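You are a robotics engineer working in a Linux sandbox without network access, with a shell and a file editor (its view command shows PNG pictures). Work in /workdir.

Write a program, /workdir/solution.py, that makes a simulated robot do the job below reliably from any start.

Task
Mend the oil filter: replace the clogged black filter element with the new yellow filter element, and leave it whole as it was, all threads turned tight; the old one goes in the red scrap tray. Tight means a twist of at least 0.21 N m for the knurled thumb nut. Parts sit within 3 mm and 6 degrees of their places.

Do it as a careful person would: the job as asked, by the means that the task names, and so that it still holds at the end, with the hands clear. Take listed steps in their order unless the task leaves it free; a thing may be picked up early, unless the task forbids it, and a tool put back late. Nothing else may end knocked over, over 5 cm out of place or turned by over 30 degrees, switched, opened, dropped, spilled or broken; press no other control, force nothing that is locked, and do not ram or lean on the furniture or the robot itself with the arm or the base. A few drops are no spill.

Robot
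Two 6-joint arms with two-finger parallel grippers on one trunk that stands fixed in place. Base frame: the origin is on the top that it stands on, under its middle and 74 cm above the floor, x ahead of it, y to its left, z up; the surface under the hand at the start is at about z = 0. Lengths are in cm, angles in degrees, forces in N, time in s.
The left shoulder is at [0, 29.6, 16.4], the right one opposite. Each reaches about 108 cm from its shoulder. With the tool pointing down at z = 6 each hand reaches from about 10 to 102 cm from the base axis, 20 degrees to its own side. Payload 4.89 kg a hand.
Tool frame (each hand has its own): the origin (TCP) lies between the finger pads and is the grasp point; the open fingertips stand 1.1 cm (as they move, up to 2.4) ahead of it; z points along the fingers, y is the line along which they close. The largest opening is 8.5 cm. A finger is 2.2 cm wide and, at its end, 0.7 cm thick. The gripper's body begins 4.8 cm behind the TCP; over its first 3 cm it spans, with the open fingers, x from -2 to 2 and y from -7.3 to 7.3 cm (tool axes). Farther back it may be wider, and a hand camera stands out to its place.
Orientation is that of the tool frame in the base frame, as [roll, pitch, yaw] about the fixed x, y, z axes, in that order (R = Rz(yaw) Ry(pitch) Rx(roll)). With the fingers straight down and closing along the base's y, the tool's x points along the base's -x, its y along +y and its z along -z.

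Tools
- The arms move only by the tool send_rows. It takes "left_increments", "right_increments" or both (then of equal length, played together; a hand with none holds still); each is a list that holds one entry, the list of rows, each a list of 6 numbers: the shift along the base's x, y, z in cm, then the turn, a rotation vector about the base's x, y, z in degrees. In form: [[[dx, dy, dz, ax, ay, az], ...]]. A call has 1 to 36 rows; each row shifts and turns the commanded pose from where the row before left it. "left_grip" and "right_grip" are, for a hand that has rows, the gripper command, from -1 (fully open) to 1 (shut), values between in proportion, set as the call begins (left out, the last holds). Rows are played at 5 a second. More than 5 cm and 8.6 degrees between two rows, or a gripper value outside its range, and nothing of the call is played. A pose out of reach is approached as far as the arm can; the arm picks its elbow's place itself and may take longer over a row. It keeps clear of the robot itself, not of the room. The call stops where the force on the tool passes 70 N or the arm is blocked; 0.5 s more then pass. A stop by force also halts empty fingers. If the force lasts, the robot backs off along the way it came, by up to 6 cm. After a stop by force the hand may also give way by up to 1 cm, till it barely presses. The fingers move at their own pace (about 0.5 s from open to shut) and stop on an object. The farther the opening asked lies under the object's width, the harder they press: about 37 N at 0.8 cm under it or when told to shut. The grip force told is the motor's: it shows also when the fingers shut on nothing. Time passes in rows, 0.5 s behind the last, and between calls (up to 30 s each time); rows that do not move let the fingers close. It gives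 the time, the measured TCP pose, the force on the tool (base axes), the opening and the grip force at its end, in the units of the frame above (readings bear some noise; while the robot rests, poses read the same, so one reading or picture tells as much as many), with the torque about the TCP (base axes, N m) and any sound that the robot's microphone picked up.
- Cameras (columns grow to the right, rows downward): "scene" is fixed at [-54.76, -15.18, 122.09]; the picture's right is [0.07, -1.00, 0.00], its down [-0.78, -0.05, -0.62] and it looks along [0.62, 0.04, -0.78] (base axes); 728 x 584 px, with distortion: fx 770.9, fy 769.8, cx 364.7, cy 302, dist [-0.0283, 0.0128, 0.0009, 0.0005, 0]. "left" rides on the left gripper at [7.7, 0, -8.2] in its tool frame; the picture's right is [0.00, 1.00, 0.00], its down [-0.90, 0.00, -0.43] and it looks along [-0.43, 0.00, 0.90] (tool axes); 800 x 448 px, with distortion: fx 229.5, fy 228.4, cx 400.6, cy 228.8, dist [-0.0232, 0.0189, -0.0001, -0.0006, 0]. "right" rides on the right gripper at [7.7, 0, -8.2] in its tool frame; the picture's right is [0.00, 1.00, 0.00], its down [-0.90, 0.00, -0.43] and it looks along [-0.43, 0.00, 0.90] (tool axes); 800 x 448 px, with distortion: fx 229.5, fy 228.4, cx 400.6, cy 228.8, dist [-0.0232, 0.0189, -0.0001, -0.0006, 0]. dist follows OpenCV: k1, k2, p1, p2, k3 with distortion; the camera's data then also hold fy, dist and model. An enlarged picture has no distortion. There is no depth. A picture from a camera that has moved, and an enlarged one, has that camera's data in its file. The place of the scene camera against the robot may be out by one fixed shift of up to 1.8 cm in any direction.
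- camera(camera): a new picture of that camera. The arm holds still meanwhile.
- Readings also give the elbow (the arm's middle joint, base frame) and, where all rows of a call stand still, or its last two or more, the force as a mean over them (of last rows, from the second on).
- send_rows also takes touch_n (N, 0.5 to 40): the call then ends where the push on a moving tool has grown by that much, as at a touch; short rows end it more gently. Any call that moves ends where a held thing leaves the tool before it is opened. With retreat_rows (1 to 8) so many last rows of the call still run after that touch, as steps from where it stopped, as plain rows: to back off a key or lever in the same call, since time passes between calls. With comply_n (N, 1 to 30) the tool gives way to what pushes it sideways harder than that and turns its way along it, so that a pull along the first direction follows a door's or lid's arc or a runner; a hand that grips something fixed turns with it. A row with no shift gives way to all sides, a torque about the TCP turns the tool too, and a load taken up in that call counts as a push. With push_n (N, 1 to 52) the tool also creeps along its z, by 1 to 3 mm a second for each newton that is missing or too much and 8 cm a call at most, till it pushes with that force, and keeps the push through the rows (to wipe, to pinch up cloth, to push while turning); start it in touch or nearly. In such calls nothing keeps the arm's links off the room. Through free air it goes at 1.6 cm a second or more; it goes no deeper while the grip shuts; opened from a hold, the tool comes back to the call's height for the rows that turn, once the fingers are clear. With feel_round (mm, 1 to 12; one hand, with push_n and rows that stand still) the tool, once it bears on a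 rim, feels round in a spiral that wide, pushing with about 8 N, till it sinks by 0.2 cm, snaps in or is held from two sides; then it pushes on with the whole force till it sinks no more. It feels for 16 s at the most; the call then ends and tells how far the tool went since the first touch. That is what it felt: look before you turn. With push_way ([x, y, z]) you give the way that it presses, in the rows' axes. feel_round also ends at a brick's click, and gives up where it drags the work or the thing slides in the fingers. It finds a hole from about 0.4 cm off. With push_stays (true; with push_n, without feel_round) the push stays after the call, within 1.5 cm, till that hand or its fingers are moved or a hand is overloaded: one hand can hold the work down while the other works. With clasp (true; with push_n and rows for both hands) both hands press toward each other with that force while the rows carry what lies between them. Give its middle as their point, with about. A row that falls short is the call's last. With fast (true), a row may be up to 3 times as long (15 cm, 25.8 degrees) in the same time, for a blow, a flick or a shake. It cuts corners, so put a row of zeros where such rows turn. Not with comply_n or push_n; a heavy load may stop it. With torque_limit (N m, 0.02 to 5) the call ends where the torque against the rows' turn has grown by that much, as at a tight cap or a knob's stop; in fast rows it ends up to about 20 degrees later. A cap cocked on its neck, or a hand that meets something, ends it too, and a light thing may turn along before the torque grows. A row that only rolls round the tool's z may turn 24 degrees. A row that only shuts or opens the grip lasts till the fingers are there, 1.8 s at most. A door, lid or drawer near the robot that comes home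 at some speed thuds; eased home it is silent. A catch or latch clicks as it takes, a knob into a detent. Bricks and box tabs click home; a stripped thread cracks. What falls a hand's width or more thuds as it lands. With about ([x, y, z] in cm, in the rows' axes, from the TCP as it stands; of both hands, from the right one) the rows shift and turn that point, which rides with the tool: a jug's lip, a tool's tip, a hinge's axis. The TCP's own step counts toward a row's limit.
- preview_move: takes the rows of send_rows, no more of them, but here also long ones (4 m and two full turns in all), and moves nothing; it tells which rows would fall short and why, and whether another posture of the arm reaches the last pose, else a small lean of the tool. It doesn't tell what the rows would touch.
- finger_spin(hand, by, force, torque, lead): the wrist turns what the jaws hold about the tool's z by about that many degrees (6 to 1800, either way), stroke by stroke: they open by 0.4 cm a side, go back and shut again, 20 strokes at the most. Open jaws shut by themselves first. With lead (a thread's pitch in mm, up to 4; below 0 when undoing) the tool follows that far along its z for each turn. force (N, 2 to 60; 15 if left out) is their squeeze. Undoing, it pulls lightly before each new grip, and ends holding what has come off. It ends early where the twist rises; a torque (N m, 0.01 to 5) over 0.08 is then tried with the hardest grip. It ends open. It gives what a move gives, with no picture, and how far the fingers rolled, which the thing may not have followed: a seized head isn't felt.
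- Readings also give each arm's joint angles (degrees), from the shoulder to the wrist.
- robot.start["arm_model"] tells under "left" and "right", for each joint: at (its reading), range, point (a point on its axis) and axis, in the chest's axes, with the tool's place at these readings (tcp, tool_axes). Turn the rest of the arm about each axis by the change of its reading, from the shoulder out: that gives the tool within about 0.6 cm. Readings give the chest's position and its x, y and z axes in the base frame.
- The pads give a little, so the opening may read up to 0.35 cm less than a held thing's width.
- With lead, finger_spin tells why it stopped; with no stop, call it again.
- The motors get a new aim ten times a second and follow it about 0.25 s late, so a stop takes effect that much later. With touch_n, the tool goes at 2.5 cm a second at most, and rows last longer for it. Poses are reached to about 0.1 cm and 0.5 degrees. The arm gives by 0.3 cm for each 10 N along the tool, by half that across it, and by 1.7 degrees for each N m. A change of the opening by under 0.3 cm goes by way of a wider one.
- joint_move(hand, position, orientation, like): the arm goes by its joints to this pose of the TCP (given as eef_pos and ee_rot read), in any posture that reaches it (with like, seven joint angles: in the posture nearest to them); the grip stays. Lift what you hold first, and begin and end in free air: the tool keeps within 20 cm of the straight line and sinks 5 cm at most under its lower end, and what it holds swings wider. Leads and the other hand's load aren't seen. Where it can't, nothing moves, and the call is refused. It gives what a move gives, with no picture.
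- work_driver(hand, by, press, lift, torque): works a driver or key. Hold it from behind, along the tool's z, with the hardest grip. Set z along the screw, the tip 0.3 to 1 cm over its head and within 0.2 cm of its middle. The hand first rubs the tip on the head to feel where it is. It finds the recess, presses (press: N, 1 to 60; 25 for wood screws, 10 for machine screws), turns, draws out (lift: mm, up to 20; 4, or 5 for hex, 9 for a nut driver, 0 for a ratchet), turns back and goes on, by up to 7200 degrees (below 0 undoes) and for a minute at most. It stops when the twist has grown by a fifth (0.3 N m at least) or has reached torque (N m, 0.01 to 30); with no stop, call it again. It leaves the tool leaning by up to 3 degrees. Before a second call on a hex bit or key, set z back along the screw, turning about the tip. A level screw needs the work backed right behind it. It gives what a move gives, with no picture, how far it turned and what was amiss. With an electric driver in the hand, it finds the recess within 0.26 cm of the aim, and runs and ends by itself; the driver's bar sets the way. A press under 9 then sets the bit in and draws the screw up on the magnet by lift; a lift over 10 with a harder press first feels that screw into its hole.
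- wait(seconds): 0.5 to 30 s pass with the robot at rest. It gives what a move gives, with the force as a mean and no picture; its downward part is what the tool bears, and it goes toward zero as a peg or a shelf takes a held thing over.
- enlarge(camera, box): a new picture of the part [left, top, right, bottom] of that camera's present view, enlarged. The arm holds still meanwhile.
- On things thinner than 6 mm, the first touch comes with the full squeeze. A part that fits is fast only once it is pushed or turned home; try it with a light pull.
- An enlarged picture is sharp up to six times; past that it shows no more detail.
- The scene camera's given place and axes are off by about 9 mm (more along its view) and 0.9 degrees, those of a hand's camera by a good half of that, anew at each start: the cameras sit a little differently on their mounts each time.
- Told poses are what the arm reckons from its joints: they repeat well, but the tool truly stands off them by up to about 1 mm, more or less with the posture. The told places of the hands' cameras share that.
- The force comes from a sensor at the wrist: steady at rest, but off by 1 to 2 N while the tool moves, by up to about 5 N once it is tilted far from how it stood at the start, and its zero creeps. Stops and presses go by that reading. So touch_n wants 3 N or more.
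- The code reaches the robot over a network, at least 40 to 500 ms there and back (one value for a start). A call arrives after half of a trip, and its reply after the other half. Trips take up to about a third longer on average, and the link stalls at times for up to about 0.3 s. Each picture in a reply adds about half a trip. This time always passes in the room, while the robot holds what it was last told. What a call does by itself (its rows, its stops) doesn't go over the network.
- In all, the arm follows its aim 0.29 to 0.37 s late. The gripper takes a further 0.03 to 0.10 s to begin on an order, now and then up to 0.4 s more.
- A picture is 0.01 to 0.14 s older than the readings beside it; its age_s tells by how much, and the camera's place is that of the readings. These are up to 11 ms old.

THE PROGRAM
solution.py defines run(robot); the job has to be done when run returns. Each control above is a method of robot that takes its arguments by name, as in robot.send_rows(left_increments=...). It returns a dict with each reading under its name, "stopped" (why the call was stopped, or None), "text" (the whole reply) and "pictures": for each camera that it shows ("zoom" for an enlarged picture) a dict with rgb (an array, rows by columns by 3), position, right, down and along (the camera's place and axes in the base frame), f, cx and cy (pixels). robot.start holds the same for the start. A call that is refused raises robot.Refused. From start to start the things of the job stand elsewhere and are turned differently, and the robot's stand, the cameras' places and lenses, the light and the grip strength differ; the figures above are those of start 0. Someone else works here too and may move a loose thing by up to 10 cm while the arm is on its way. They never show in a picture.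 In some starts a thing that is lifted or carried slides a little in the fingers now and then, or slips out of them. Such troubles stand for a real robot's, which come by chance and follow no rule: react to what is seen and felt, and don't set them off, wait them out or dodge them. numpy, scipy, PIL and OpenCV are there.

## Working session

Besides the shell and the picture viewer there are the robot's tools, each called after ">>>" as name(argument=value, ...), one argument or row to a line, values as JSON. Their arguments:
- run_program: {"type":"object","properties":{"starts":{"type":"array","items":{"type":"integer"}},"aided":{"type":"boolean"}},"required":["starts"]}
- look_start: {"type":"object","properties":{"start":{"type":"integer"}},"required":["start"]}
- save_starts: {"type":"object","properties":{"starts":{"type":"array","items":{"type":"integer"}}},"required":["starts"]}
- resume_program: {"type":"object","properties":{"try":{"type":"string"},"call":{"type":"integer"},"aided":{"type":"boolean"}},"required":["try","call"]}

Start 0 reads:
time_s: 0.0
left_eef_pos: [36.82, 12.27, 37.4]
left_ee_rot: [180.0, 0.0, -180.0]
left_ft_force: [0.0, 0.0, 0.0]
left_ft_torque: [0.0, 0.0, 0.0]
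left_grip_width: 8.53
left_gripper_force: 0.1
left_joint angles: [25.7, -11.4, 0.0, 96.2, 84.8, 90.0, 25.7]
left_elbow: [-1.79, 45.0, 58.09]
right_eef_pos: [60.26, -44.33, 34.42]
right_ee_rot: [180.0, 0.0, 180.0]
right_ft_force: [0.0, 0.0, 0.0]
right_ft_torque: [0.0, 0.0, 0.0]
right_grip_width: 8.53
right_gripper_force: 0.1
right_joint angles: [-16.7, 4.6, 0.0, 85.6, 90.2, 90.0, -16.8]
right_elbow: [9.48, -42.29, 58.81]
chest position: [0.0, 0.0, 16.39]
chest axes: [[1.0, 0.0, 0.0], [0.0, 1.0, 0.0], [0.0, 0.0, 1.0]]
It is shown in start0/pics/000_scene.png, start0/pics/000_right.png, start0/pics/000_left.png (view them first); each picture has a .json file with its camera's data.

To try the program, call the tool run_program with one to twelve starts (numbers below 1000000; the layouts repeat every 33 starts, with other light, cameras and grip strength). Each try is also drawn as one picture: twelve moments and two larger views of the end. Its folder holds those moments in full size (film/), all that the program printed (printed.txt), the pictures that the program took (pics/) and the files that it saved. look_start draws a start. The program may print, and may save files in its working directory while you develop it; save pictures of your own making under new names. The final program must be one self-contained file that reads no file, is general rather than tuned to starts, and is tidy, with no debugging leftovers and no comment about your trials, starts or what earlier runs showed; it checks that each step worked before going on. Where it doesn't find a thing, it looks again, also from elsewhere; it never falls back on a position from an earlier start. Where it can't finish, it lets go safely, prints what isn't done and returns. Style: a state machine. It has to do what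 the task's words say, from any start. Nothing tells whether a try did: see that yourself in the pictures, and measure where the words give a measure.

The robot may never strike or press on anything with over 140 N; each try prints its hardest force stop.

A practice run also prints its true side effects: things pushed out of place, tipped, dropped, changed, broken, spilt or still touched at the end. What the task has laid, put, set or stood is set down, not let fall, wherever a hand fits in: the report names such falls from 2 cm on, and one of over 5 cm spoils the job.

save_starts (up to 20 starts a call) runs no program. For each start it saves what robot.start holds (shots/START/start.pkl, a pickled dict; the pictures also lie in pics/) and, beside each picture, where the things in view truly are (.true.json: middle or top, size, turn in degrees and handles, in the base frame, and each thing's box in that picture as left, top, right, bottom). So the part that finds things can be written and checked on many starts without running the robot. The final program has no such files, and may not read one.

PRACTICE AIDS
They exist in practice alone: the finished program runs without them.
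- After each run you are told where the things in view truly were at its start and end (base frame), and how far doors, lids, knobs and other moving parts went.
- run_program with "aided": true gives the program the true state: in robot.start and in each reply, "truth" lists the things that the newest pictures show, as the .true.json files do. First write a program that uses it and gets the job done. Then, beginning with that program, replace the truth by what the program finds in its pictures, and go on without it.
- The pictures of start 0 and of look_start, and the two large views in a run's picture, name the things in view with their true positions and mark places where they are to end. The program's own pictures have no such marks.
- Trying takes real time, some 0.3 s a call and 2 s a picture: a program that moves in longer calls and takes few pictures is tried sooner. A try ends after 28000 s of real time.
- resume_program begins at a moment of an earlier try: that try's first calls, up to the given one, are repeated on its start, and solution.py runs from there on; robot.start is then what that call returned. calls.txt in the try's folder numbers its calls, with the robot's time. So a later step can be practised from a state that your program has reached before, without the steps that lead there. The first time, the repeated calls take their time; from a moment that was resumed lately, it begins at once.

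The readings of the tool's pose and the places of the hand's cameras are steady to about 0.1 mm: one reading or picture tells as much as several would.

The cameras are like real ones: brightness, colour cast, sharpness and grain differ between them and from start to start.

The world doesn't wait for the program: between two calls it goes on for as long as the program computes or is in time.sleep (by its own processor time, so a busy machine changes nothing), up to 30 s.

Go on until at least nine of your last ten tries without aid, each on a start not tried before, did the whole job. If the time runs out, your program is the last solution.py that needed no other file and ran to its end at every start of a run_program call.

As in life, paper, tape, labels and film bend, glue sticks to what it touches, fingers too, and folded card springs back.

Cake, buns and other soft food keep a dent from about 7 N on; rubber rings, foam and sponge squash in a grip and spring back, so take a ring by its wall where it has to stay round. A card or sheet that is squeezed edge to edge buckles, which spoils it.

```bash
cd /workdir; ls -laR . | head -50; cat start0/pics/*.json; nproc; free -g; python3 -V
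```

```text
.:
total 16
drwxr-xr-x  4 agent agent 4096 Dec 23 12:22 .
drwxr-xr-x 22 root  root  4096 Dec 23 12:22 ..
drwxr-xr-x  2 agent agent 4096 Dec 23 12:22 pics
drwxr-xr-x  3 agent agent 4096 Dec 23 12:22 start0

./pics:
total 8
drwxr-xr-x 2 agent agent 4096 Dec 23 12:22 .
drwxr-xr-x 4 agent agent 4096 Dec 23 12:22 ..

./start0:
total 12
drwxr-xr-x 3 agent agent 4096 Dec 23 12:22 .
drwxr-xr-x 4 agent agent 4096 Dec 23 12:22 ..
drwxr-xr-x 2 agent agent 4096 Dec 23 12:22 pics

./start0/pics:
total 1536
drwxr-xr-x 2 agent agent   4096 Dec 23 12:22 .
drwxr-xr-x 3 agent agent   4096 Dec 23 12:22 ..
-rw-r--r-- 1 agent agent    274 Jan  1  1970 000_left.json
-rw-r--r-- 1 agent agent 370172 Jan  1  1970 000_left.png
-rw-r--r-- 1 agent agent    273 Jan  1  1970 000_right.json
-rw-r--r-- 1 agent agent 538883 Jan  1  1970 000_right.png
-rw-r--r-- 1 agent agent    275 Jan  1  1970 000_scene.json
-rw-r--r-- 1 agent agent 638843 Jan  1  1970 000_scene.png
{"position": [29.01, 12.24, 45.52], "right": [0.0008, 1.0, -0.0006], "down": [0.9034, -0.0005, 0.4288], "along": [0.4288, -0.0009, -0.9034], "f": 229.5, "cx": 400.6, "cy": 228.8, "fy": 228.4, "dist": [-0.0232, 0.0189, -0.0001, -0.0006, 0], "model": "radial", "age_s": 0.036}{"position": [52.57, -44.26, 42.52], "right": [-0.0002, 1.0, 0.0001], "down": [0.9029, 0.0001, 0.4299], "along": [0.4299, 0.0001, -0.9029], "f": 229.5, "cx": 400.6, "cy": 228.8, "fy": 228.4, "dist": [-0.0232, 0.0189, -0.0001, -0.0006, 0], "model": "radial", "age_s": 0.054}{"position": [-54.76, -15.18, 122.09], "right": [0.0652, -0.9979, 0.0], "down": [-0.7805, -0.051, -0.6231], "along": [0.6218, 0.0406, -0.7821], "f": 770.9, "cx": 364.7, "cy": 302.0, "fy": 769.8, "dist": [-0.0283, 0.0128, 0.0009, 0.0005, 0], "model": "radial", "age_s": 0.027}2
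               total        used        free      shared  buff/cache   available
Mem:               3           0           3           0           0           3
Swap:              0           0           0
Python 3.13.15
```

View /workdir/start0/pics/000_scene.png

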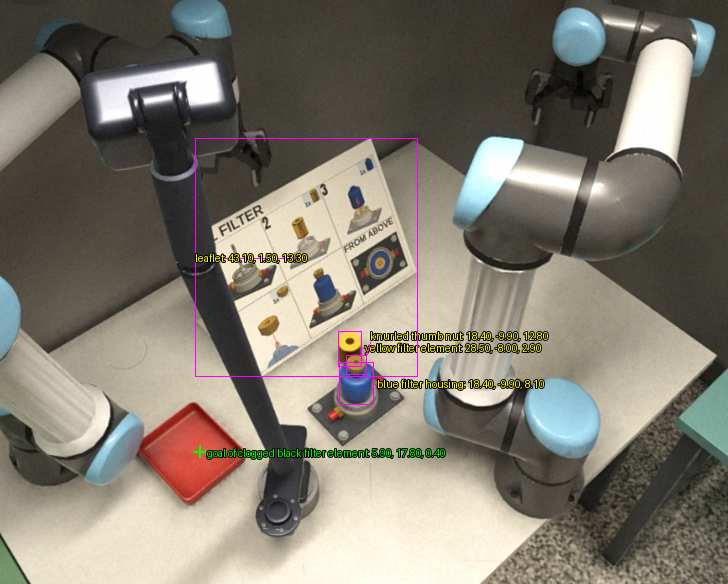

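View /workdir/start0/pics/000_right.png

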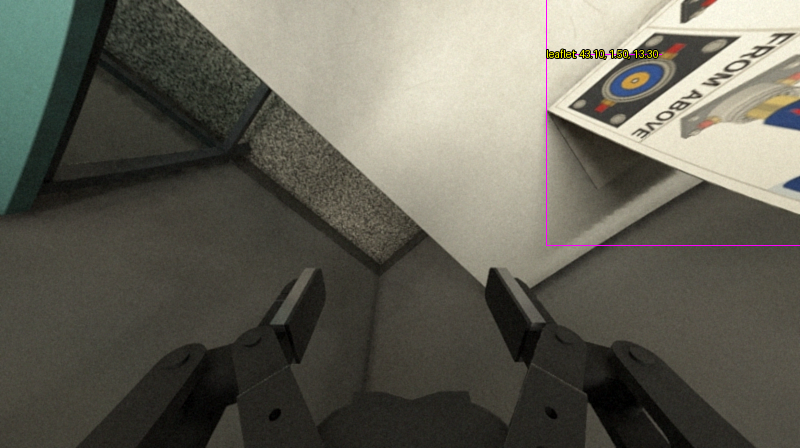

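View /workdir/start0/pics/000_left.png

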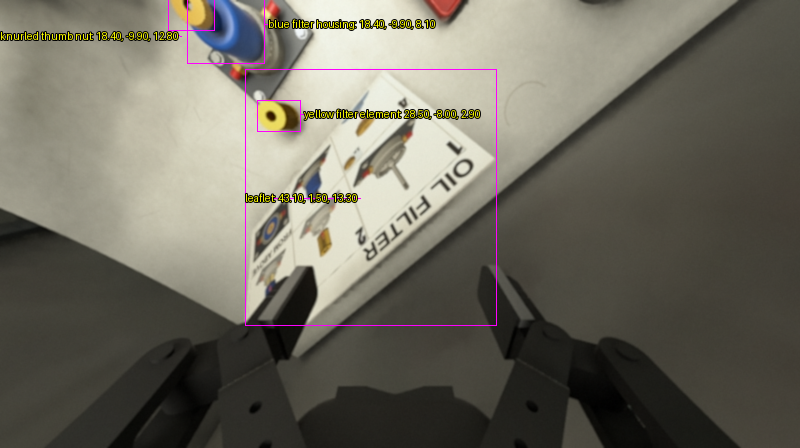

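>>> save_starts(
  starts=[0,1,2,3,4,5,6,7,8,9,10,11,12,13,14,15,16,17,18,19],
)

```text
shots/0: start.pkl, pics/000_scene.true.json, pics/000_right.true.json, pics/000_left.true.json
shots/1: start.pkl, pics/000_scene.true.json, pics/000_right.true.json, pics/000_left.true.json
shots/2: start.pkl, pics/000_scene.true.json, pics/000_right.true.json, pics/000_left.true.json
shots/3: start.pkl, pics/000_scene.true.json, pics/000_right.true.json, pics/000_left.true.json
shots/4: start.pkl, pics/000_scene.true.json, pics/000_right.true.json, pics/000_left.true.json
shots/5: start.pkl, pics/000_scene.true.json, pics/000_right.true.json, pics/000_left.true.json
shots/6: start.pkl, pics/000_scene.true.json, pics/000_right.true.json, pics/000_left.true.json
shots/7: start.pkl, pics/000_scene.true.json, pics/000_right.true.json, pics/000_left.true.json
shots/8: start.pkl, pics/000_scene.true.json, pics/000_right.true.json, pics/000_left.true.json
shots/9: start.pkl, pics/000_scene.true.json, pics/000_right.true.json, pics/000_left.true.json
shots/10: start.pkl, pics/000_scene.true.json, pics/000_right.true.json, pics/000_left.true.json
shots/11: start.pkl, pics/000_scene.true.json, pics/000_right.true.json, pics/000_left.true.json
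shots/12: start.pkl, pics/000_scene.true.json, pics/000_right.true.json, pics/000_left.true.json
shots/13: start.pkl, pics/000_scene.true.json, pics/000_right.true.json, pics/000_left.true.json
shots/14: start.pkl, pics/000_scene.true.json, pics/000_right.true.json, pics/000_left.true.json
shots/15: start.pkl, pics/000_scene.true.json, pics/000_right.true.json, pics/000_left.true.json
shots/16: start.pkl, pics/000_scene.true.json, pics/000_right.true.json, pics/000_left.true.json
shots/17: start.pkl, pics/000_scene.true.json, pics/000_right.true.json, pics/000_left.true.json
shots/18: start.pkl, pics/000_scene.true.json, pics/000_right.true.json, pics/000_left.true.json
shots/19: start.pkl, pics/000_scene.true.json, pics/000_right.true.json, pics/000_left.true.json
```

>>> save_starts(
  starts=[20,21,22,23,24,25,26,27,28,29,30,31,32,33,34,35,36,37,38,39],
)

```text
shots/20: start.pkl, pics/000_scene.true.json, pics/000_right.true.json, pics/000_left.true.json
shots/21: start.pkl, pics/000_scene.true.json, pics/000_right.true.json, pics/000_left.true.json
shots/22: start.pkl, pics/000_scene.true.json, pics/000_right.true.json, pics/000_left.true.json
shots/23: start.pkl, pics/000_scene.true.json, pics/000_right.true.json, pics/000_left.true.json
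shots/24: start.pkl, pics/000_scene.true.json, pics/000_right.true.json, pics/000_left.true.json
shots/25: start.pkl, pics/000_scene.true.json, pics/000_right.true.json, pics/000_left.true.json
shots/26: start.pkl, pics/000_scene.true.json, pics/000_right.true.json, pics/000_left.true.json
shots/27: start.pkl, pics/000_scene.true.json, pics/000_right.true.json, pics/000_left.true.json
shots/28: start.pkl, pics/000_scene.true.json, pics/000_right.true.json, pics/000_left.true.json
shots/29: start.pkl, pics/000_scene.true.json, pics/000_right.true.json, pics/000_left.true.json
shots/30: start.pkl, pics/000_scene.true.json, pics/000_right.true.json, pics/000_left.true.json
shots/31: start.pkl, pics/000_scene.true.json, pics/000_right.true.json, pics/000_left.true.json
shots/32: start.pkl, pics/000_scene.true.json, pics/000_right.true.json, pics/000_left.true.json
shots/33: start.pkl, pics/000_scene.true.json, pics/000_right.true.json, pics/000_left.true.json
shots/34: start.pkl, pics/000_scene.true.json, pics/000_right.true.json, pics/000_left.true.json
shots/35: start.pkl, pics/000_scene.true.json, pics/000_right.true.json, pics/000_left.true.json
shots/36: start.pkl, pics/000_scene.true.json, pics/000_right.true.json, pics/000_left.true.json
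shots/37: start.pkl, pics/000_scene.true.json, pics/000_right.true.json, pics/000_left.true.json
shots/38: start.pkl, pics/000_scene.true.json, pics/000_right.true.json, pics/000_left.true.json
shots/39: start.pkl, pics/000_scene.true.json, pics/000_right.true.json, pics/000_left.true.json
```

```bash
cd /workdir; ls -R shots/0; cat shots/0/pics/*.true.json; python3 -c "
import pickle
d=pickle.load(open('shots/0/start.pkl','rb'))
for k,v in d.items():
    if k=='pictures':
        for c,p in v.items(): print(c,{a:(b if a!='rgb' else b.shape) for a,b in p.items()})
    else: print(k,repr(v))
"
```

```text
shots/0:
pics
start.pkl

shots/0/pics:
000_left.json
000_left.png
000_left.true.json
000_right.json
000_right.png
000_right.true.json
000_scene.json
000_scene.png
000_scene.true.json
{"time_s": 0.0, "things": [{"name": "yellow filter element", "centre": [28.5, -8.0, 2.9], "size": [4.4, 4.4, 5.8], "yaw": 40.0, "tilt": 0, "foot_top_z": [0.0, 5.8], "box": [257, 100, 300, 131]}, {"name": "blue filter housing", "centre": [18.4, -9.9, 8.1], "size": [5.8, 5.8, 7.8], "yaw": -45.0, "tilt": 0, "foot_top_z": [4.2, 12.0], "box": [187, -17, 264, 63]}, {"name": "knurled thumb nut", "centre": [18.4, -9.9, 12.8], "size": [3.2, 3.2, 1.7], "yaw": -45.0, "tilt": 0, "foot_top_z": [12.0, 13.7], "box": [168, -19, 214, 30]}, {"name": "red scrap tray", "top": [5.9, 17.8, 0.4], "size": [12.4, 14.4], "yaw": -41.0}, {"name": "leaflet", "centre": [43.1, 1.5, 13.3], "size": [42.0, 19.3, 26.5], "yaw": -45.0, "tilt": 0, "foot_top_z": [0.0, 26.5], "box": [245, 69, 496, 325]}]}{"time_s": 0.0, "things": [{"name": "yellow filter element", "centre": [28.5, -8.0, 2.9], "size": [4.4, 4.4, 5.8], "yaw": 40.0, "tilt": 0, "foot_top_z": [0.0, 5.8]}, {"name": "blue filter housing", "centre": [18.4, -9.9, 8.1], "size":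 [5.8, 5.8, 7.8], "yaw": -45.0, "tilt": 0, "foot_top_z": [4.2, 12.0]}, {"name": "knurled thumb nut", "centre": [18.4, -9.9, 12.8], "size": [3.2, 3.2, 1.7], "yaw": -45.0, "tilt": 0, "foot_top_z": [12.0, 13.7]}, {"name": "red scrap tray", "top": [5.9, 17.8, 0.4], "size": [12.4, 14.4], "yaw": -41.0}, {"name": "leaflet", "centre": [43.1, 1.5, 13.3], "size": [42.0, 19.3, 26.5], "yaw": -45.0, "tilt": 0, "foot_top_z": [0.0, 26.5], "box": [546, -140, 1062, 245]}]}{"time_s": 0.0, "things": [{"name": "yellow filter element", "centre": [28.5, -8.0, 2.9], "size": [4.4, 4.4, 5.8], "yaw": 40.0, "tilt": 0, "foot_top_z": [0.0, 5.8], "box": [338, 331, 361, 366]}, {"name": "blue filter housing", "centre": [18.4, -9.9, 8.1], "size": [5.8, 5.8, 7.8], "yaw": -45.0, "tilt": 0, "foot_top_z": [4.2, 12.0], "box": [339, 362, 373, 404]}, {"name": "knurled thumb nut", "centre": [18.4, -9.9, 12.8], "size": [3.2, 3.2, 1.7], "yaw": -45.0, "tilt": 0, "foot_top_z": [12.0, 13.7], "box": [346, 355, 366, 374]}, {"name": "red scrap tray", "top": [5.9, 17.8, 0.4], "size": [12.4, 14.4], "yaw": -41.0}, {"name": "leaflet", "centre": [43.1, 1.5, 13.3], "size": [42.0, 19.3, 26.5], "yaw": -45.0, "tilt": 0, "foot_top_z": [0.0, 26.5], "box": [195, 138, 417, 376]}]}stopped None
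text 'time_s: 0.0\nleft_eef_pos: [36.82, 12.27, 37.4]\nleft_ee_rot: [180.0, 0.0, -180.0]\nleft_ft_force: [0.0, 0.0, 0.0]\nleft_ft_torque: [0.0, 0.0, 0.0]\nleft_grip_width: 8.53\nleft_gripper_force: 0.1\nleft_joint angles: [25.7, -11.4, 0.0, 96.2, 84.8, 90.0, 25.7]\nleft_elbow: [-1.79, 45.0, 58.09]\nright_eef_pos: [60.26, -44.33, 34.42]\nright_ee_rot: [180.0, 0.0, 180.0]\nright_ft_force: [0.0, 0.0, 0.0]\nright_ft_torque: [0.0, 0.0, 0.0]\nright_grip_width: 8.53\nright_gripper_force: 0.1\nright_joint angles: [-16.7, 4.6, 0.0, 85.6, 90.2, 90.0, -16.8]\nright_elbow: [9.48, -42.29, 58.81]\nchest position: [0.0, 0.0, 16.39]\nchest axes: [[1.0, 0.0, 0.0], [0.0, 1.0, 0.0], [0.0, 0.0, 1.0]]'
time_s 0.0
left_eef_pos [36.82, 12.27, 37.4]
left_ee_rot [180.0, 0.0, -180.0]
left_ft_force [0.0, 0.0, 0.0]
left_ft_torque [0.0, 0.0, 0.0]
left_grip_width 8.53
left_gripper_force 0.1
left_joint angles [25.7, -11.4, 0.0, 96.2, 84.8, 90.0, 25.7]
left_elbow [-1.79, 45.0, 58.09]
right_eef_pos [60.26, -44.33, 34.42]
right_ee_rot [180.0, 0.0, 180.0]
right_ft_force [0.0, 0.0, 0.0]
right_ft_torque [0.0, 0.0, 0.0]
right_grip_width 8.53
right_gripper_force 0.1
right_joint angles [-16.7, 4.6, 0.0, 85.6, 90.2, 90.0, -16.8]
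right_elbow [9.48, -42.29, 58.81]
chest position [0.0, 0.0, 16.39]
chest axes [[1.0, 0.0, 0.0], [0.0, 1.0, 0.0], [0.0, 0.0, 1.0]]
scene {'position': array([-54.76, -15.18, 122.09]), 'right': array([ 0.0652, -0.9979,  0.    ]), 'down': array([-0.7805, -0.051 , -0.6231]), 'along': array([ 0.6218,  0.0406, -0.7821]), 'f': 770.9, 'cx': 364.7, 'cy': 302.0, 'fy': 769.8, 'dist': array([-0.0283,  0.0128,  0.0009,  0.0005,  0.    ]), 'model': 'radial', 'age_s': 0.027, 'rgb': (584, 728, 3)}
right {'position': array([ 52.57, -44.26,  42.52]), 'right': array([-2.e-04,  1.e+00,  1.e-04]), 'down': array([9.029e-01, 1.000e-04, 4.299e-01]), 'along': array([ 4.299e-01,  1.000e-04, -9.029e-01]), 'f': 229.5, 'cx': 400.6, 'cy': 228.8, 'fy': 228.4, 'dist': array([-0.0232,  0.0189, -0.0001, -0.0006,  0.    ]), 'model': 'radial', 'age_s': 0.054, 'rgb': (448, 800, 3)}
left {'position': array([29.01, 12.24, 45.52]), 'right': array([ 8.e-04,  1.e+00, -6.e-04]), 'down': array([ 9.034e-01, -5.000e-04,  4.288e-01]), 'along': array([ 4.288e-01, -9.000e-04, -9.034e-01]), 'f': 229.5, 'cx': 400.6, 'cy': 228.8, 'fy': 228.4, 'dist': array([-0.0232,  0.0189, -0.0001, -0.0006,  0.    ]), 'model': 'radial', 'age_s': 0.036, 'rgb': (448, 800, 3)}
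arm_model {'left': {'at': [25.73, -11.36, 0.0, 96.17, 84.81, 89.96, 25.71], 'range': [[-170.0, 170.0], [-95.0, 112.0], [0.0, 0.0], [2.0, 164.0], [-66.0, 273.0], [-170.0, 170.0], [-175.0, 175.0]], 'point': [[6.0, 42.0, 0.0], [0.01, 29.57, 0.0], [0.01, 29.57, 0.0], [-1.84, 45.0, 41.67], [33.32, 28.06, 45.22], [27.81, 16.62, 45.22], [36.82, 12.27, 35.21]], 'axis': [[0.0, 0.0, -1.0], [0.4341, 0.9009, 0.0], [0.0, 0.0, 0.0], [0.4341, 0.9009, 0.0], [-0.4341, -0.9009, 0.0], [0.9009, -0.4341, 0.0], [0.0003, 0.0006, 1.0]], 'slides': [False, False, False, False, False, False, False], 'tcp': [36.81, 12.26, 21.01], 'tool_axes': [[-1.0, 0.0003, 0.0003], [0.0003, 1.0, -0.0006], [-0.0003, -0.0006, -1.0]]}, 'right': {'at': [-16.74, 4.62, 0.0, 85.6, 90.24, 90.0, -16.77], 'range': [[-170.0, 170.0], [-95.0, 112.0], [0.0, 0.0], [2.0, 164.0], [-66.0, 273.0], [-170.0, 170.0], [-175.0, 175.0]], 'point': [[6.0, -42.0, 0.0], [9.97, -28.78, 0.0], [9.97, -28.78, 0.0], [9.48, -42.31, 42.37], [47.02, -53.6, 42.22], [50.67, -41.44, 42.22], [60.25, -44.32, 32.22]], 'axis': [[0.0, 0.0, 1.0], [0.288, 0.9576, 0.0], [0.0, 0.0, 0.0], [0.288, 0.9576, 0.0], [-0.288, -0.9576, 0.0], [-0.9576, 0.288, -0.0004], [0.0004, -0.0001, -1.0]], 'slides': [False, False, False, False, False, False, False], 'tcp': [60.26, -44.33, 18.02], 'tool_axes': [[-1.0, -0.0005, -0.0004], [-0.0005, 1.0, -0.0001], [0.0004, -0.0001, -1.0]]}}
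```

```bash
cd /workdir; mkdir -p dev; python3 -c "
import pickle,json,numpy as np
from PIL import Image
for s in range(40):
    d=pickle.load(open(f'shots/{s}/start.pkl','rb'))
    T={}
    for c in ['scene','left','right']:
        for t in json.load(open(f'shots/{s}/pics/000_{c}.true.json'))['things']: T[t['name']]=t
    print(s,'L',d['left_eef_pos'],d['left_ee_rot'],'R',d['right_eef_pos'],d['right_ee_rot'],'cam',d['pictures']['scene']['position'], d['chest position'])
    for n,t in T.items(): print('     ',n,t.get('centre',t.get('top')),t['size'],t['yaw'],t.get('foot_top_z'))
for k in range(0,36,6):
    ims=[pickle.load(open(f'shots/{s}/start.pkl','rb'))['pictures']['scene']['rgb'] for s in range(k,k+6)]
    Image.fromarray(np.vstack([np.hstack(ims[:3]),np.hstack(ims[3:])])).save(f'dev/m{k}.png')
"
```

```text
0 L [36.82, 12.27, 37.4] [180.0, 0.0, -180.0] R [60.26, -44.33, 34.42] [180.0, 0.0, 180.0] cam [-54.76 -15.18 122.09] [0.0, 0.0, 16.39]
      yellow filter element [28.5, -8.0, 2.9] [4.4, 4.4, 5.8] 40.0 [0.0, 5.8]
      blue filter housing [18.4, -9.9, 8.1] [5.8, 5.8, 7.8] -45.0 [4.2, 12.0]
      knurled thumb nut [18.4, -9.9, 12.8] [3.2, 3.2, 1.7] -45.0 [12.0, 13.7]
      red scrap tray [5.9, 17.8, 0.4] [12.4, 14.4] -41.0 None
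      leaflet [43.1, 1.5, 13.3] [42.0, 19.3, 26.5] -45.0 [0.0, 26.5]
1 L [56.07, 1.38, 35.18] [180.0, 0.0, -180.0] R [45.97, -41.09, 42.05] [-179.9, 0.0, -179.9] cam [  0.37 -73.94  69.23] [-0.0, 0.0, 16.38]
      yellow filter element [25.8, -25.1, 2.9] [4.4, 4.4, 5.8] -117.0 [0.0, 5.8]
      blue filter housing [26.0, -10.0, 8.1] [5.8, 5.8, 7.8] -90.0 [4.2, 12.0]
      knurled thumb nut [26.0, -10.0, 12.8] [3.2, 3.2, 1.7] -90.0 [12.0, 13.7]
      red scrap tray [21.9, 14.4, 0.4] [12.4, 14.4] -92.0 None
      leaflet [56.1, -12.8, 13.3] [42.0, 19.3, 26.5] -84.0 [0.0, 26.5]
2 L [52.71, 19.2, 40.72] [-180.0, 0.0, 180.0] R [42.31, -21.54, 42.19] [-180.0, 0.1, -179.9] cam [-25.05  49.58  78.65] [-0.01, 0.01, 16.39]
      yellow filter element [6.6, -21.1, 2.9] [4.4, 4.4, 5.8] 73.0 [0.0, 5.8]
      blue filter housing [11.0, 0.0, 8.1] [5.8, 5.8, 7.8] -90.0 [4.2, 12.0]
      knurled thumb nut [11.0, 0.0, 12.8] [3.2, 3.2, 1.7] -90.0 [12.0, 13.7]
      leaflet [35.4, -13.0, 13.3] [42.0, 19.3, 26.5] -87.0 [0.0, 26.5]
3 L [47.43, -2.41, 40.36] [-180.0, 0.0, -180.0] R [45.73, -60.19, 37.71] [-179.9, 0.2, -179.9] cam [-42.49 -56.52  88.33] [0.0, -0.01, 16.4]
      yellow filter element [8.2, -26.9, 2.9] [4.4, 4.4, 5.8] -169.0 [0.0, 5.8]
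      blue filter housing [16.0, -10.0, 8.1] [5.8, 5.8, 7.8] -90.0 [4.2, 12.0]
      knurled thumb nut [16.0, -10.0, 12.8] [3.2, 3.2, 1.7] -90.0 [12.0, 13.7]
      red scrap tray [13.9, 18.2, 0.4] [12.4, 14.4] -111.0 None
      leaflet [42.2, -0.8, 13.3] [42.0, 19.3, 26.5] -107.0 [0.0, 26.5]
4 L [47.4, -2.4, 42.0] [179.9, 0.1, -179.9] R [39.88, -58.01, 41.1] [-180.0, -0.1, -180.0] cam [-39.68  49.12  69.6 ] [0.0, -0.01, 16.38]
      yellow filter element [3.3, -27.1, 2.9] [4.4, 4.4, 5.8] 18.0 [0.0, 5.8]
      blue filter housing [6.0, -10.0, 8.1] [5.8, 5.8, 7.8] -90.0 [4.2, 12.0]
      knurled thumb nut [6.0, -10.0, 12.8] [3.2, 3.2, 1.7] -90.0 [12.0, 13.7]
      leaflet [34.1, -9.1, 13.3] [42.0, 19.3, 26.5] -85.0 [0.0, 26.5]
5 L [38.69, -3.12, 34.86] [-179.9, 0.0, -180.0] R [37.3, -51.27, 41.06] [-179.9, 0.1, 180.0] cam [-41.15  38.13  65.1 ] [0.0, 0.0, 16.38]
      yellow filter element [13.0, -27.8, 2.9] [4.4, 4.4, 5.8] 74.0 [0.0, 5.8]
      blue filter housing [11.0, -10.0, 8.1] [5.8, 5.8, 7.8] -90.0 [4.2, 12.0]
      knurled thumb nut [11.0, -10.0, 12.8] [3.2, 3.2, 1.7] -90.0 [12.0, 13.7]
      red scrap tray [22.4, 8.4, 1.4] [13.0, 15.0, 2.8] -112.0 [0.0, 2.8]
      leaflet [44.4, -9.0, 13.3] [42.0, 19.3, 26.5] -89.0 [0.0, 26.5]
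6 L [52.76, 19.03, 31.54] [-180.0, -0.1, -179.9] R [50.04, -25.42, 38.92] [-180.0, -0.1, -180.0] cam [ 6.48 -2.65 98.72] [0.01, 0.01, 16.4]
      yellow filter element [41.6, -9.0, 2.9] [4.4, 4.4, 5.8] -91.0 [0.0, 5.8]
      blue filter housing [26.0, -10.0, 8.1] [5.8, 5.8, 7.8] -90.0 [4.2, 12.0]
      knurled thumb nut [26.0, -10.0, 12.8] [3.2, 3.2, 1.7] -90.0 [12.0, 13.7]
      red scrap tray [32.6, 15.4, 1.4] [13.0, 15.0, 2.8] -59.0 [0.0, 2.8]
      leaflet [57.0, -12.7, 13.3] [42.0, 19.3, 26.5] -88.0 [0.0, 26.5]
7 L [46.46, 9.78, 38.22] [180.0, 0.0, -180.0] R [49.81, -40.3, 39.84] [-179.9, 0.0, 180.0] cam [-22.63  33.32  96.09] [-0.02, 0.0, 16.43]
      yellow filter element [28.1, -15.5, 2.9] [4.4, 4.4, 5.8] 151.0 [0.0, 5.8]
      blue filter housing [16.0, -10.0, 8.1] [5.8, 5.8, 7.8] -90.0 [4.2, 12.0]
      knurled thumb nut [16.0, -10.0, 12.8] [3.2, 3.2, 1.7] -90.0 [12.0, 13.7]
      red scrap tray [7.9, 18.4, 0.4] [12.4, 14.4] -56.0 None
      leaflet [45.4, -20.6, 13.3] [42.0, 19.3, 26.5] -83.0 [0.0, 26.5]
8 L [61.17, 22.64, 31.71] [-180.0, 0.0, 180.0] R [48.43, -28.35, 39.68] [180.0, 0.0, -180.0] cam [ -5.85 -63.06 119.12] [0.0, -0.01, 16.39]
      yellow filter element [25.9, -18.3, 2.9] [4.4, 4.4, 5.8] 22.0 [0.0, 5.8]
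      blue filter housing [31.0, -5.0, 8.1] [5.8, 5.8, 7.8] -90.0 [4.2, 12.0]
      knurled thumb nut [31.0, -5.0, 12.8] [3.2, 3.2, 1.7] -90.0 [12.0, 13.7]
      red scrap tray [28.8, 14.6, 0.4] [12.4, 14.4] -89.0 None
      leaflet [57.1, -18.3, 13.3] [42.0, 19.3, 26.5] -90.0 [0.0, 26.5]
9 L [56.0, 3.59, 36.57] [180.0, 0.0, -180.0] R [45.1, -43.19, 38.65] [180.0, 0.0, 180.0] cam [11.16 70.12 34.26] [0.01, 0.01, 16.4]
      yellow filter element [26.4, -14.2, 2.9] [4.4, 4.4, 5.8] -95.0 [0.0, 5.8]
      blue filter housing [16.0, -10.0, 8.1] [5.8, 5.8, 7.8] -90.0 [4.2, 12.0]
      knurled thumb nut [16.0, -10.0, 12.8] [3.2, 3.2, 1.7] -90.0 [12.0, 13.7]
      red scrap tray [20.3, 11.9, 0.4] [12.4, 14.4] -72.0 None
      leaflet [45.4, -14.0, 13.3] [42.0, 19.3, 26.5] -103.0 [0.0, 26.5]
10 L [51.71, 21.7, 35.92] [-180.0, 0.0, -180.0] R [51.25, -22.89, 41.24] [-180.0, 0.0, 180.0] cam [13.28 97.04 94.03] [-0.0, -0.02, 16.42]
      yellow filter element [20.8, -22.8, 2.9] [4.4, 4.4, 5.8] 86.0 [0.0, 5.8]
      blue filter housing [31.0, -5.0, 8.1] [5.8, 5.8, 7.8] -90.0 [4.2, 12.0]
      knurled thumb nut [31.0, -5.0, 12.8] [3.2, 3.2, 1.7] -90.0 [12.0, 13.7]
      red scrap tray [40.7, 20.2, 1.4] [13.0, 15.0, 2.8] -57.0 [0.0, 2.8]
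      leaflet [58.6, -16.0, 13.3] [42.0, 19.3, 26.5] -104.0 [0.0, 26.5]
11 L [54.93, 11.05, 34.7] [180.0, 0.0, 179.9] R [60.52, -35.59, 32.22] [180.0, 0.0, -180.0] cam [24.71 85.34 45.63] [0.0, -0.0, 16.39]
      yellow filter element [10.4, -20.3, 2.9] [4.4, 4.4, 5.8] 106.0 [0.0, 5.8]
      blue filter housing [21.0, -5.0, 8.1] [5.8, 5.8, 7.8] -90.0 [4.2, 12.0]
      knurled thumb nut [21.0, -5.0, 12.8] [3.2, 3.2, 1.7] -90.0 [12.0, 13.7]
      red scrap tray [15.4, 19.4, 0.4] [12.4, 14.4] -130.0 None
      leaflet [45.8, -9.7, 13.3] [42.0, 19.3, 26.5] -109.0 [0.0, 26.5]
12 L [46.6, -8.89, 33.13] [-180.0, -0.1, -180.0] R [37.09, -48.95, 39.49] [-179.9, 0.1, 180.0] cam [-54.58  39.34  51.85] [-0.0, 0.01, 16.39]
      yellow filter element [2.4, -29.0, 2.9] [4.4, 4.4, 5.8] -13.0 [0.0, 5.8]
      blue filter housing [6.0, -10.0, 8.1] [5.8, 5.8, 7.8] -90.0 [4.2, 12.0]
      knurled thumb nut [6.0, -10.0, 12.8] [3.2, 3.2, 1.7] -90.0 [12.0, 13.7]
      red scrap tray [13.0, 15.8, 0.4] [12.4, 14.4] -127.0 None
      leaflet [36.0, -20.5, 13.3] [42.0, 19.3, 26.5] -72.0 [0.0, 26.5]
13 L [53.06, 18.33, 36.18] [-180.0, 0.1, -179.9] R [61.49, -32.5, 31.67] [180.0, 0.0, 180.0] cam [ 12.19 -75.59  64.05] [-0.01, -0.01, 16.41]
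      yellow filter element [37.8, -8.0, 2.9] [4.4, 4.4, 5.8] -17.0 [0.0, 5.8]
      blue filter housing [26.0, -10.0, 8.1] [5.8, 5.8, 7.8] -90.0 [4.2, 12.0]
      knurled thumb nut [26.0, -10.0, 12.8] [3.2, 3.2, 1.7] -90.0 [12.0, 13.7]
      red scrap tray [37.2, 12.3, 1.4] [13.0, 15.0, 2.8] -107.0 [0.0, 2.8]
      leaflet [59.6, -20.2, 13.3] [42.0, 19.3, 26.5] -87.0 [0.0, 26.5]
14 L [46.78, 7.98, 36.67] [-180.0, 0.0, 180.0] R [45.98, -32.14, 40.91] [-180.0, 0.0, -180.0] cam [-8.43  1.72 81.71] [0.01, -0.0, 16.42]
      yellow filter element [14.1, -19.1, 2.9] [4.4, 4.4, 5.8] -166.0 [0.0, 5.8]
      blue filter housing [11.0, -5.0, 8.1] [5.8, 5.8, 7.8] -90.0 [4.2, 12.0]
      knurled thumb nut [11.0, -5.0, 12.8] [3.2, 3.2, 1.7] -90.0 [12.0, 13.7]
      red scrap tray [5.5, 23.6, 0.4] [12.4, 14.4] -80.0 None
      leaflet [38.0, -4.7, 13.3] [42.0, 19.3, 26.5] -88.0 [0.0, 26.5]
15 L [56.11, -0.09, 35.11] [180.0, 0.0, -180.0] R [46.72, -45.8, 37.54] [180.0, 0.0, -180.0] cam [-8.02  1.02 81.95] [0.0, 0.02, 16.4]
      yellow filter element [20.7, -28.2, 2.9] [4.4, 4.4, 5.8] 146.0 [0.0, 5.8]
      blue filter housing [16.0, -5.0, 8.1] [5.8, 5.8, 7.8] -90.0 [4.2, 12.0]
      knurled thumb nut [16.0, -5.0, 12.8] [3.2, 3.2, 1.7] -90.0 [12.0, 13.7]
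      red scrap tray [15.1, 15.2, 0.4] [12.4, 14.4] -60.0 None
      leaflet [40.6, 8.2, 13.3] [42.0, 19.3, 26.5] -103.0 [0.0, 26.5]
16 L [55.89, -4.75, 34.64] [180.0, 0.0, 179.9] R [42.02, -46.34, 38.01] [180.0, 0.0, 180.0] cam [13.8  72.95 37.05] [-0.01, 0.01, 16.41]
      yellow filter element [11.4, -28.5, 2.9] [4.4, 4.4, 5.8] 55.0 [0.0, 5.8]
      blue filter housing [16.0, -10.0, 8.1] [5.8, 5.8, 7.8] -90.0 [4.2, 12.0]
      knurled thumb nut [16.0, -10.0, 12.8] [3.2, 3.2, 1.7] -90.0 [12.0, 13.7]
      red scrap tray [21.9, 14.8, 0.4] [12.4, 14.4] -122.0 None
      leaflet [45.8, 3.2, 13.3] [42.0, 19.3, 26.5] -98.0 [0.0, 26.5]
17 L [46.56, -9.08, 33.37] [180.0, 0.0, 179.9] R [38.08, -49.5, 38.46] [-179.6, -0.1, -179.5] cam [-8.7  -3.02 81.82] [0.0, 0.03, 16.42]
      yellow filter element [-0.3, -30.4, 2.9] [4.4, 4.4, 5.8] -120.0 [0.0, 5.8]
      blue filter housing [6.0, -10.0, 8.1] [5.8, 5.8, 7.8] -90.0 [4.2, 12.0]
      knurled thumb nut [6.0, -10.0, 12.8] [3.2, 3.2, 1.7] -90.0 [12.0, 13.7]
      red scrap tray [12.9, 16.2, 0.4] [12.4, 14.4] -103.0 None
      leaflet [37.1, -14.9, 13.3] [42.0, 19.3, 26.5] -91.0 [0.0, 26.5]
18 L [45.84, 12.4, 41.15] [179.9, 0.0, -180.0] R [59.95, -37.29, 31.24] [-179.3, 0.2, -179.9] cam [ 14.1  -77.8   65.64] [0.01, 0.01, 16.42]
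      yellow filter element [25.7, -31.4, 2.9] [4.4, 4.4, 5.8] -155.0 [0.0, 5.8]
      blue filter housing [31.0, -5.0, 8.1] [5.8, 5.8, 7.8] -90.0 [4.2, 12.0]
      knurled thumb nut [31.0, -5.0, 12.8] [3.2, 3.2, 1.7] -90.0 [12.0, 13.7]
      red scrap tray [35.6, 18.7, 1.4] [13.0, 15.0, 2.8] -63.0 [0.0, 2.8]
      leaflet [61.5, -6.8, 13.3] [42.0, 19.3, 26.5] -76.0 [0.0, 26.5]
19 L [55.98, 3.35, 31.89] [-180.0, -0.1, -180.0] R [57.41, -53.08, 32.79] [180.0, 0.1, -180.0] cam [ -5.09 -88.08  67.68] [0.01, 0.0, 16.41]
      yellow filter element [21.0, -32.4, 2.9] [4.4, 4.4, 5.8] -147.0 [0.0, 5.8]
      blue filter housing [31.0, -5.0, 8.1] [5.8, 5.8, 7.8] -90.0 [4.2, 12.0]
      knurled thumb nut [31.0, -5.0, 12.8] [3.2, 3.2, 1.7] -90.0 [12.0, 13.7]
      leaflet [62.9, 6.1, 13.3] [42.0, 19.3, 26.5] -81.0 [0.0, 26.5]
      red scrap tray [27.7, 13.5, 1.4] [13.0, 15.0, 2.8] -81.0 [0.0, 2.8]
20 L [38.78, -2.14, 38.28] [180.0, 0.0, -180.0] R [51.67, -60.68, 35.91] [-180.0, 0.1, -180.0] cam [ -78.7  -104.46  142.67] [-0.0, 0.01, 16.4]
      yellow filter element [2.6, -21.9, 2.9] [4.4, 4.4, 5.8] 121.0 [0.0, 5.8]
      blue filter housing [16.0, -10.0, 8.1] [5.8, 5.8, 7.8] -90.0 [4.2, 12.0]
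      knurled thumb nut [16.0, -10.0, 12.8] [3.2, 3.2, 1.7] -90.0 [12.0, 13.7]
      red scrap tray [8.0, 20.9, 0.4] [12.4, 14.4] -87.0 None
      leaflet [47.4, -10.3, 13.3] [42.0, 19.3, 26.5] -94.0 [0.0, 26.5]
21 L [54.21, 14.54, 32.57] [180.0, 0.0, 180.0] R [46.86, -30.79, 31.97] [180.0, 0.0, -180.0] cam [-5.88 -9.97 99.34] [-0.0, -0.02, 16.4]
      yellow filter element [17.4, -15.9, 2.9] [4.4, 4.4, 5.8] -150.0 [0.0, 5.8]
      blue filter housing [11.0, -5.0, 8.1] [5.8, 5.8, 7.8] -90.0 [4.2, 12.0]
      knurled thumb nut [11.0, -5.0, 12.8] [3.2, 3.2, 1.7] -90.0 [12.0, 13.7]
      red scrap tray [13.1, 18.0, 0.4] [12.4, 14.4] -103.0 None
      leaflet [42.2, -6.0, 13.3] [42.0, 19.3, 26.5] -87.0 [0.0, 26.5]
22 L [55.09, 10.65, 32.77] [179.9, 0.0, 179.9] R [47.92, -29.22, 34.53] [-180.0, 0.0, 179.9] cam [ 2.12  5.07 93.97] [-0.0, -0.01, 16.38]
      yellow filter element [34.0, -5.9, 2.9] [4.4, 4.4, 5.8] 148.0 [0.0, 5.8]
      blue filter housing [26.0, -10.0, 8.1] [5.8, 5.8, 7.8] -90.0 [4.2, 12.0]
      knurled thumb nut [26.0, -10.0, 12.8] [3.2, 3.2, 1.7] -90.0 [12.0, 13.7]
      red scrap tray [22.7, 8.3, 0.4] [12.4, 14.4] -65.0 None
      leaflet [54.8, 0.4, 13.3] [42.0, 19.3, 26.5] -92.0 [0.0, 26.5]
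23 L [38.69, -3.17, 37.39] [180.0, 0.0, -180.0] R [49.88, -61.45, 37.75] [180.0, 0.0, 179.9] cam [-65.82 -14.02  70.77] [0.01, -0.01, 16.4]
      yellow filter element [7.7, -20.5, 2.9] [4.4, 4.4, 5.8] -140.0 [0.0, 5.8]
      blue filter housing [18.4, -9.9, 8.1] [5.8, 5.8, 7.8] -45.0 [4.2, 12.0]
      knurled thumb nut [18.4, -9.9, 12.8] [3.2, 3.2, 1.7] -45.0 [12.0, 13.7]
      red scrap tray [5.4, 16.5, 0.4] [12.4, 14.4] -58.0 None
      leaflet [47.4, 3.5, 13.3] [42.0, 19.3, 26.5] -34.0 [0.0, 26.5]
24 L [47.26, -4.36, 39.83] [180.0, 0.0, -180.0] R [40.64, -45.34, 35.16] [180.0, 0.0, -179.7] cam [-39.6   33.56  80.45] [-0.0, 0.01, 16.42]
      yellow filter element [4.0, -24.8, 2.9] [4.4, 4.4, 5.8] 151.0 [0.0, 5.8]
      blue filter housing [16.0, -10.0, 8.1] [5.8, 5.8, 7.8] -90.0 [4.2, 12.0]
      knurled thumb nut [16.0, -10.0, 12.8] [3.2, 3.2, 1.7] -90.0 [12.0, 13.7]
      red scrap tray [10.4, 19.0, 0.4] [12.4, 14.4] -56.0 None
      leaflet [39.5, -9.3, 13.3] [42.0, 19.3, 26.5] -78.0 [0.0, 26.5]
25 L [46.05, 11.46, 41.1] [180.0, 0.0, 180.0] R [64.28, -44.96, 34.01] [180.0, 0.0, 180.0] cam [ 5.17 33.98 95.91] [0.0, 0.0, 16.4]
      yellow filter element [28.7, -32.2, 2.9] [4.4, 4.4, 5.8] -27.0 [0.0, 5.8]
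      blue filter housing [31.0, -5.0, 8.1] [5.8, 5.8, 7.8] -90.0 [4.2, 12.0]
      knurled thumb nut [31.0, -5.0, 12.8] [3.2, 3.2, 1.7] -90.0 [12.0, 13.7]
      red scrap tray [39.7, 18.5, 1.4] [13.0, 15.0, 2.8] -109.0 [0.0, 2.8]
      leaflet [65.2, -7.0, 13.3] [42.0, 19.3, 26.5] -92.0 [0.0, 26.5]
26 L [56.13, 0.48, 37.19] [-180.0, 0.0, -180.0] R [41.57, -46.68, 31.69] [180.0, -0.1, 180.0] cam [-32.9   28.42  75.23] [-0.0, 0.01, 16.4]
      yellow filter element [24.1, -33.9, 2.9] [4.4, 4.4, 5.8] 72.0 [0.0, 5.8]
      blue filter housing [16.0, -10.0, 8.1] [5.8, 5.8, 7.8] -90.0 [4.2, 12.0]
      knurled thumb nut [16.0, -10.0, 12.8] [3.2, 3.2, 1.7] -90.0 [12.0, 13.7]
      red scrap tray [11.5, 18.4, 0.4] [12.4, 14.4] -121.0 None
      leaflet [38.5, -3.2, 13.3] [42.0, 19.3, 26.5] -79.0 [0.0, 26.5]
27 L [47.42, 0.63, 39.87] [-180.0, -0.1, 179.9] R [47.88, -44.72, 37.25] [-180.0, 0.0, -180.0] cam [-11.01   4.45 103.93] [0.01, -0.0, 16.39]
      yellow filter element [17.5, -22.4, 2.9] [4.4, 4.4, 5.8] 167.0 [0.0, 5.8]
      blue filter housing [16.0, -10.0, 8.1] [5.8, 5.8, 7.8] -90.0 [4.2, 12.0]
      knurled thumb nut [16.0, -10.0, 12.8] [3.2, 3.2, 1.7] -90.0 [12.0, 13.7]
      red scrap tray [22.2, 16.1, 0.4] [12.4, 14.4] -99.0 None
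      leaflet [44.0, -0.9, 13.3] [42.0, 19.3, 26.5] -88.0 [0.0, 26.5]
28 L [47.45, 1.49, 40.83] [180.0, 0.0, 180.0] R [53.55, -55.99, 40.94] [180.0, 0.1, 180.0] cam [-9.47  1.06 80.89] [-0.01, -0.01, 16.39]
      yellow filter element [16.4, -23.4, 2.9] [4.4, 4.4, 5.8] 20.0 [0.0, 5.8]
      blue filter housing [16.0, -10.0, 8.1] [5.8, 5.8, 7.8] -90.0 [4.2, 12.0]
      knurled thumb nut [16.0, -10.0, 12.8] [3.2, 3.2, 1.7] -90.0 [12.0, 13.7]
      red scrap tray [7.0, 21.2, 0.4] [12.4, 14.4] -52.0 None
      leaflet [41.2, 1.0, 13.3] [42.0, 19.3, 26.5] -92.0 [0.0, 26.5]
29 L [45.89, 12.33, 41.38] [-180.0, 0.0, 180.0] R [58.8, -33.9, 33.56] [180.0, 0.0, 180.0] cam [ 1.77 36.61 87.92] [-0.01, 0.01, 16.41]
      yellow filter element [23.0, -15.0, 2.9] [4.4, 4.4, 5.8] 115.0 [0.0, 5.8]
      blue filter housing [31.0, -5.0, 8.1] [5.8, 5.8, 7.8] -90.0 [4.2, 12.0]
      knurled thumb nut [31.0, -5.0, 12.8] [3.2, 3.2, 1.7] -90.0 [12.0, 13.7]
      red scrap tray [31.9, 12.3, 1.4] [13.0, 15.0, 2.8] -85.0 [0.0, 2.8]
      leaflet [63.9, -5.7, 13.3] [42.0, 19.3, 26.5] -82.0 [0.0, 26.5]
30 L [53.4, 16.99, 38.29] [180.0, 0.0, 179.9] R [55.25, -28.35, 31.31] [180.0, 0.0, 179.9] cam [-10.61 -65.73  60.49] [-0.01, 0.01, 16.41]
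      yellow filter element [33.4, -18.8, 2.9] [4.4, 4.4, 5.8] -66.0 [0.0, 5.8]
      blue filter housing [31.0, -5.0, 8.1] [5.8, 5.8, 7.8] -90.0 [4.2, 12.0]
      knurled thumb nut [31.0, -5.0, 12.8] [3.2, 3.2, 1.7] -90.0 [12.0, 13.7]
      leaflet [57.3, -4.1, 13.3] [42.0, 19.3, 26.5] -87.0 [0.0, 26.5]
31 L [55.48, 8.34, 31.38] [-180.0, 0.0, 180.0] R [49.19, -33.38, 41.59] [-180.0, 0.0, -179.9] cam [  6.62 -70.21  64.21] [-0.01, 0.01, 16.39]
      yellow filter element [32.3, -23.8, 2.9] [4.4, 4.4, 5.8] 3.0 [0.0, 5.8]
      blue filter housing [31.0, -5.0, 8.1] [5.8, 5.8, 7.8] -90.0 [4.2, 12.0]
      knurled thumb nut [31.0, -5.0, 12.8] [3.2, 3.2, 1.7] -90.0 [12.0, 13.7]
      red scrap tray [30.3, 14.2, 1.4] [13.0, 15.0, 2.8] -118.0 [0.0, 2.8]
      leaflet [56.4, -12.2, 13.3] [42.0, 19.3, 26.5] -91.0 [0.0, 26.5]
32 L [47.03, 6.5, 42.15] [180.0, 0.0, 180.0] R [48.44, -28.29, 35.95] [179.9, 0.1, 179.9] cam [-2.97 -4.5  99.08] [-0.01, 0.0, 16.4]
      yellow filter element [36.7, -11.0, 2.9] [4.4, 4.4, 5.8] -50.0 [0.0, 5.8]
      blue filter housing [26.0, -10.0, 8.1] [5.8, 5.8, 7.8] -90.0 [4.2, 12.0]
      knurled thumb nut [26.0, -10.0, 12.8] [3.2, 3.2, 1.7] -90.0 [12.0, 13.7]
      red scrap tray [18.4, 10.1, 0.4] [12.4, 14.4] -120.0 None
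      leaflet [53.0, 2.1, 13.3] [42.0, 19.3, 26.5] -93.0 [0.0, 26.5]
33 L [37.69, 9.36, 31.71] [-179.9, 0.1, 179.9] R [62.0, -42.36, 32.32] [180.0, 0.0, -179.9] cam [-55.01  -3.53  68.63] [0.01, -0.01, 16.4]
      yellow filter element [28.5, -8.0, 2.9] [4.4, 4.4, 5.8] 40.0 [0.0, 5.8]
      blue filter housing [18.4, -9.9, 8.1] [5.8, 5.8, 7.8] -45.0 [4.2, 12.0]
      knurled thumb nut [18.4, -9.9, 12.8] [3.2, 3.2, 1.7] -45.0 [12.0, 13.7]
      red scrap tray [5.9, 17.8, 0.4] [12.4, 14.4] -41.0 None
      leaflet [43.1, 1.5, 13.3] [42.0, 19.3, 26.5] -45.0 [0.0, 26.5]
34 L [55.62, 7.12, 37.15] [-180.0, 0.0, 180.0] R [45.24, -33.2, 41.31] [-180.0, 0.0, -180.0] cam [-18.71 -87.96  89.37] [-0.01, 0.01, 16.4]
      yellow filter element [25.8, -25.1, 2.9] [4.4, 4.4, 5.8] -117.0 [0.0, 5.8]
      blue filter housing [26.0, -10.0, 8.1] [5.8, 5.8, 7.8] -90.0 [4.2, 12.0]
      knurled thumb nut [26.0, -10.0, 12.8] [3.2, 3.2, 1.7] -90.0 [12.0, 13.7]
      red scrap tray [21.9, 14.4, 0.4] [12.4, 14.4] -92.0 None
      leaflet [56.1, -12.8, 13.3] [42.0, 19.3, 26.5] -84.0 [0.0, 26.5]
35 L [46.26, 10.6, 40.28] [-179.9, 0.0, 180.0] R [39.91, -25.83, 36.39] [-180.0, 0.1, 179.9] cam [-52.36  67.49  87.78] [-0.01, 0.01, 16.41]
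      yellow filter element [6.6, -21.1, 2.9] [4.4, 4.4, 5.8] 73.0 [0.0, 5.8]
      blue filter housing [11.0, 0.0, 8.1] [5.8, 5.8, 7.8] -90.0 [4.2, 12.0]
      knurled thumb nut [11.0, 0.0, 12.8] [3.2, 3.2, 1.7] -90.0 [12.0, 13.7]
      leaflet [35.4, -13.0, 13.3] [42.0, 19.3, 26.5] -87.0 [0.0, 26.5]
36 L [38.78, -2.24, 37.5] [180.0, 0.0, -180.0] R [43.35, -50.36, 33.54] [-179.9, 0.1, -179.9] cam [-90.24 -78.21  51.17] [0.02, 0.0, 16.41]
      yellow filter element [8.2, -26.9, 2.9] [4.4, 4.4, 5.8] -169.0 [0.0, 5.8]
      blue filter housing [16.0, -10.0, 8.1] [5.8, 5.8, 7.8] -90.0 [4.2, 12.0]
      knurled thumb nut [16.0, -10.0, 12.8] [3.2, 3.2, 1.7] -90.0 [12.0, 13.7]
      red scrap tray [13.9, 18.2, 0.4] [12.4, 14.4] -111.0 None
      leaflet [42.2, -0.8, 13.3] [42.0, 19.3, 26.5] -107.0 [0.0, 26.5]
37 L [47.44, -2.08, 39.41] [180.0, 0.0, -180.0] R [39.0, -45.01, 37.44] [180.0, 0.0, -180.0] cam [-32.33  50.55  70.52] [-0.0, -0.03, 16.41]
      yellow filter element [3.3, -27.1, 2.9] [4.4, 4.4, 5.8] 18.0 [0.0, 5.8]
      blue filter housing [6.0, -10.0, 8.1] [5.8, 5.8, 7.8] -90.0 [4.2, 12.0]
      knurled thumb nut [6.0, -10.0, 12.8] [3.2, 3.2, 1.7] -90.0 [12.0, 13.7]
      leaflet [34.1, -9.1, 13.3] [42.0, 19.3, 26.5] -85.0 [0.0, 26.5]
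38 L [38.58, -4.65, 31.28] [180.0, 0.0, 180.0] R [39.25, -54.29, 36.88] [-179.9, 0.0, -180.0] cam [-39.89  34.67  69.64] [0.01, -0.01, 16.42]
      yellow filter element [13.0, -27.8, 2.9] [4.4, 4.4, 5.8] 74.0 [0.0, 5.8]
      blue filter housing [11.0, -10.0, 8.1] [5.8, 5.8, 7.8] -90.0 [4.2, 12.0]
      knurled thumb nut [11.0, -10.0, 12.8] [3.2, 3.2, 1.7] -90.0 [12.0, 13.7]
      red scrap tray [22.4, 8.4, 1.4] [13.0, 15.0, 2.8] -112.0 [0.0, 2.8]
      leaflet [44.4, -9.0, 13.3] [42.0, 19.3, 26.5] -89.0 [0.0, 26.5]
39 L [54.01, 15.17, 36.56] [180.0, 0.0, 180.0] R [48.94, -27.45, 36.55] [-180.0, 0.0, -180.0] cam [ -15.83 -109.41  123.33] [0.01, 0.01, 16.4]
      yellow filter element [41.6, -9.0, 2.9] [4.4, 4.4, 5.8] -91.0 [0.0, 5.8]
      blue filter housing [26.0, -10.0, 8.1] [5.8, 5.8, 7.8] -90.0 [4.2, 12.0]
      knurled thumb nut [26.0, -10.0, 12.8] [3.2, 3.2, 1.7] -90.0 [12.0, 13.7]
      red scrap tray [32.6, 15.4, 1.4] [13.0, 15.0, 2.8] -59.0 [0.0, 2.8]
      leaflet [57.0, -12.7, 13.3] [42.0, 19.3, 26.5] -88.0 [0.0, 26.5]
```

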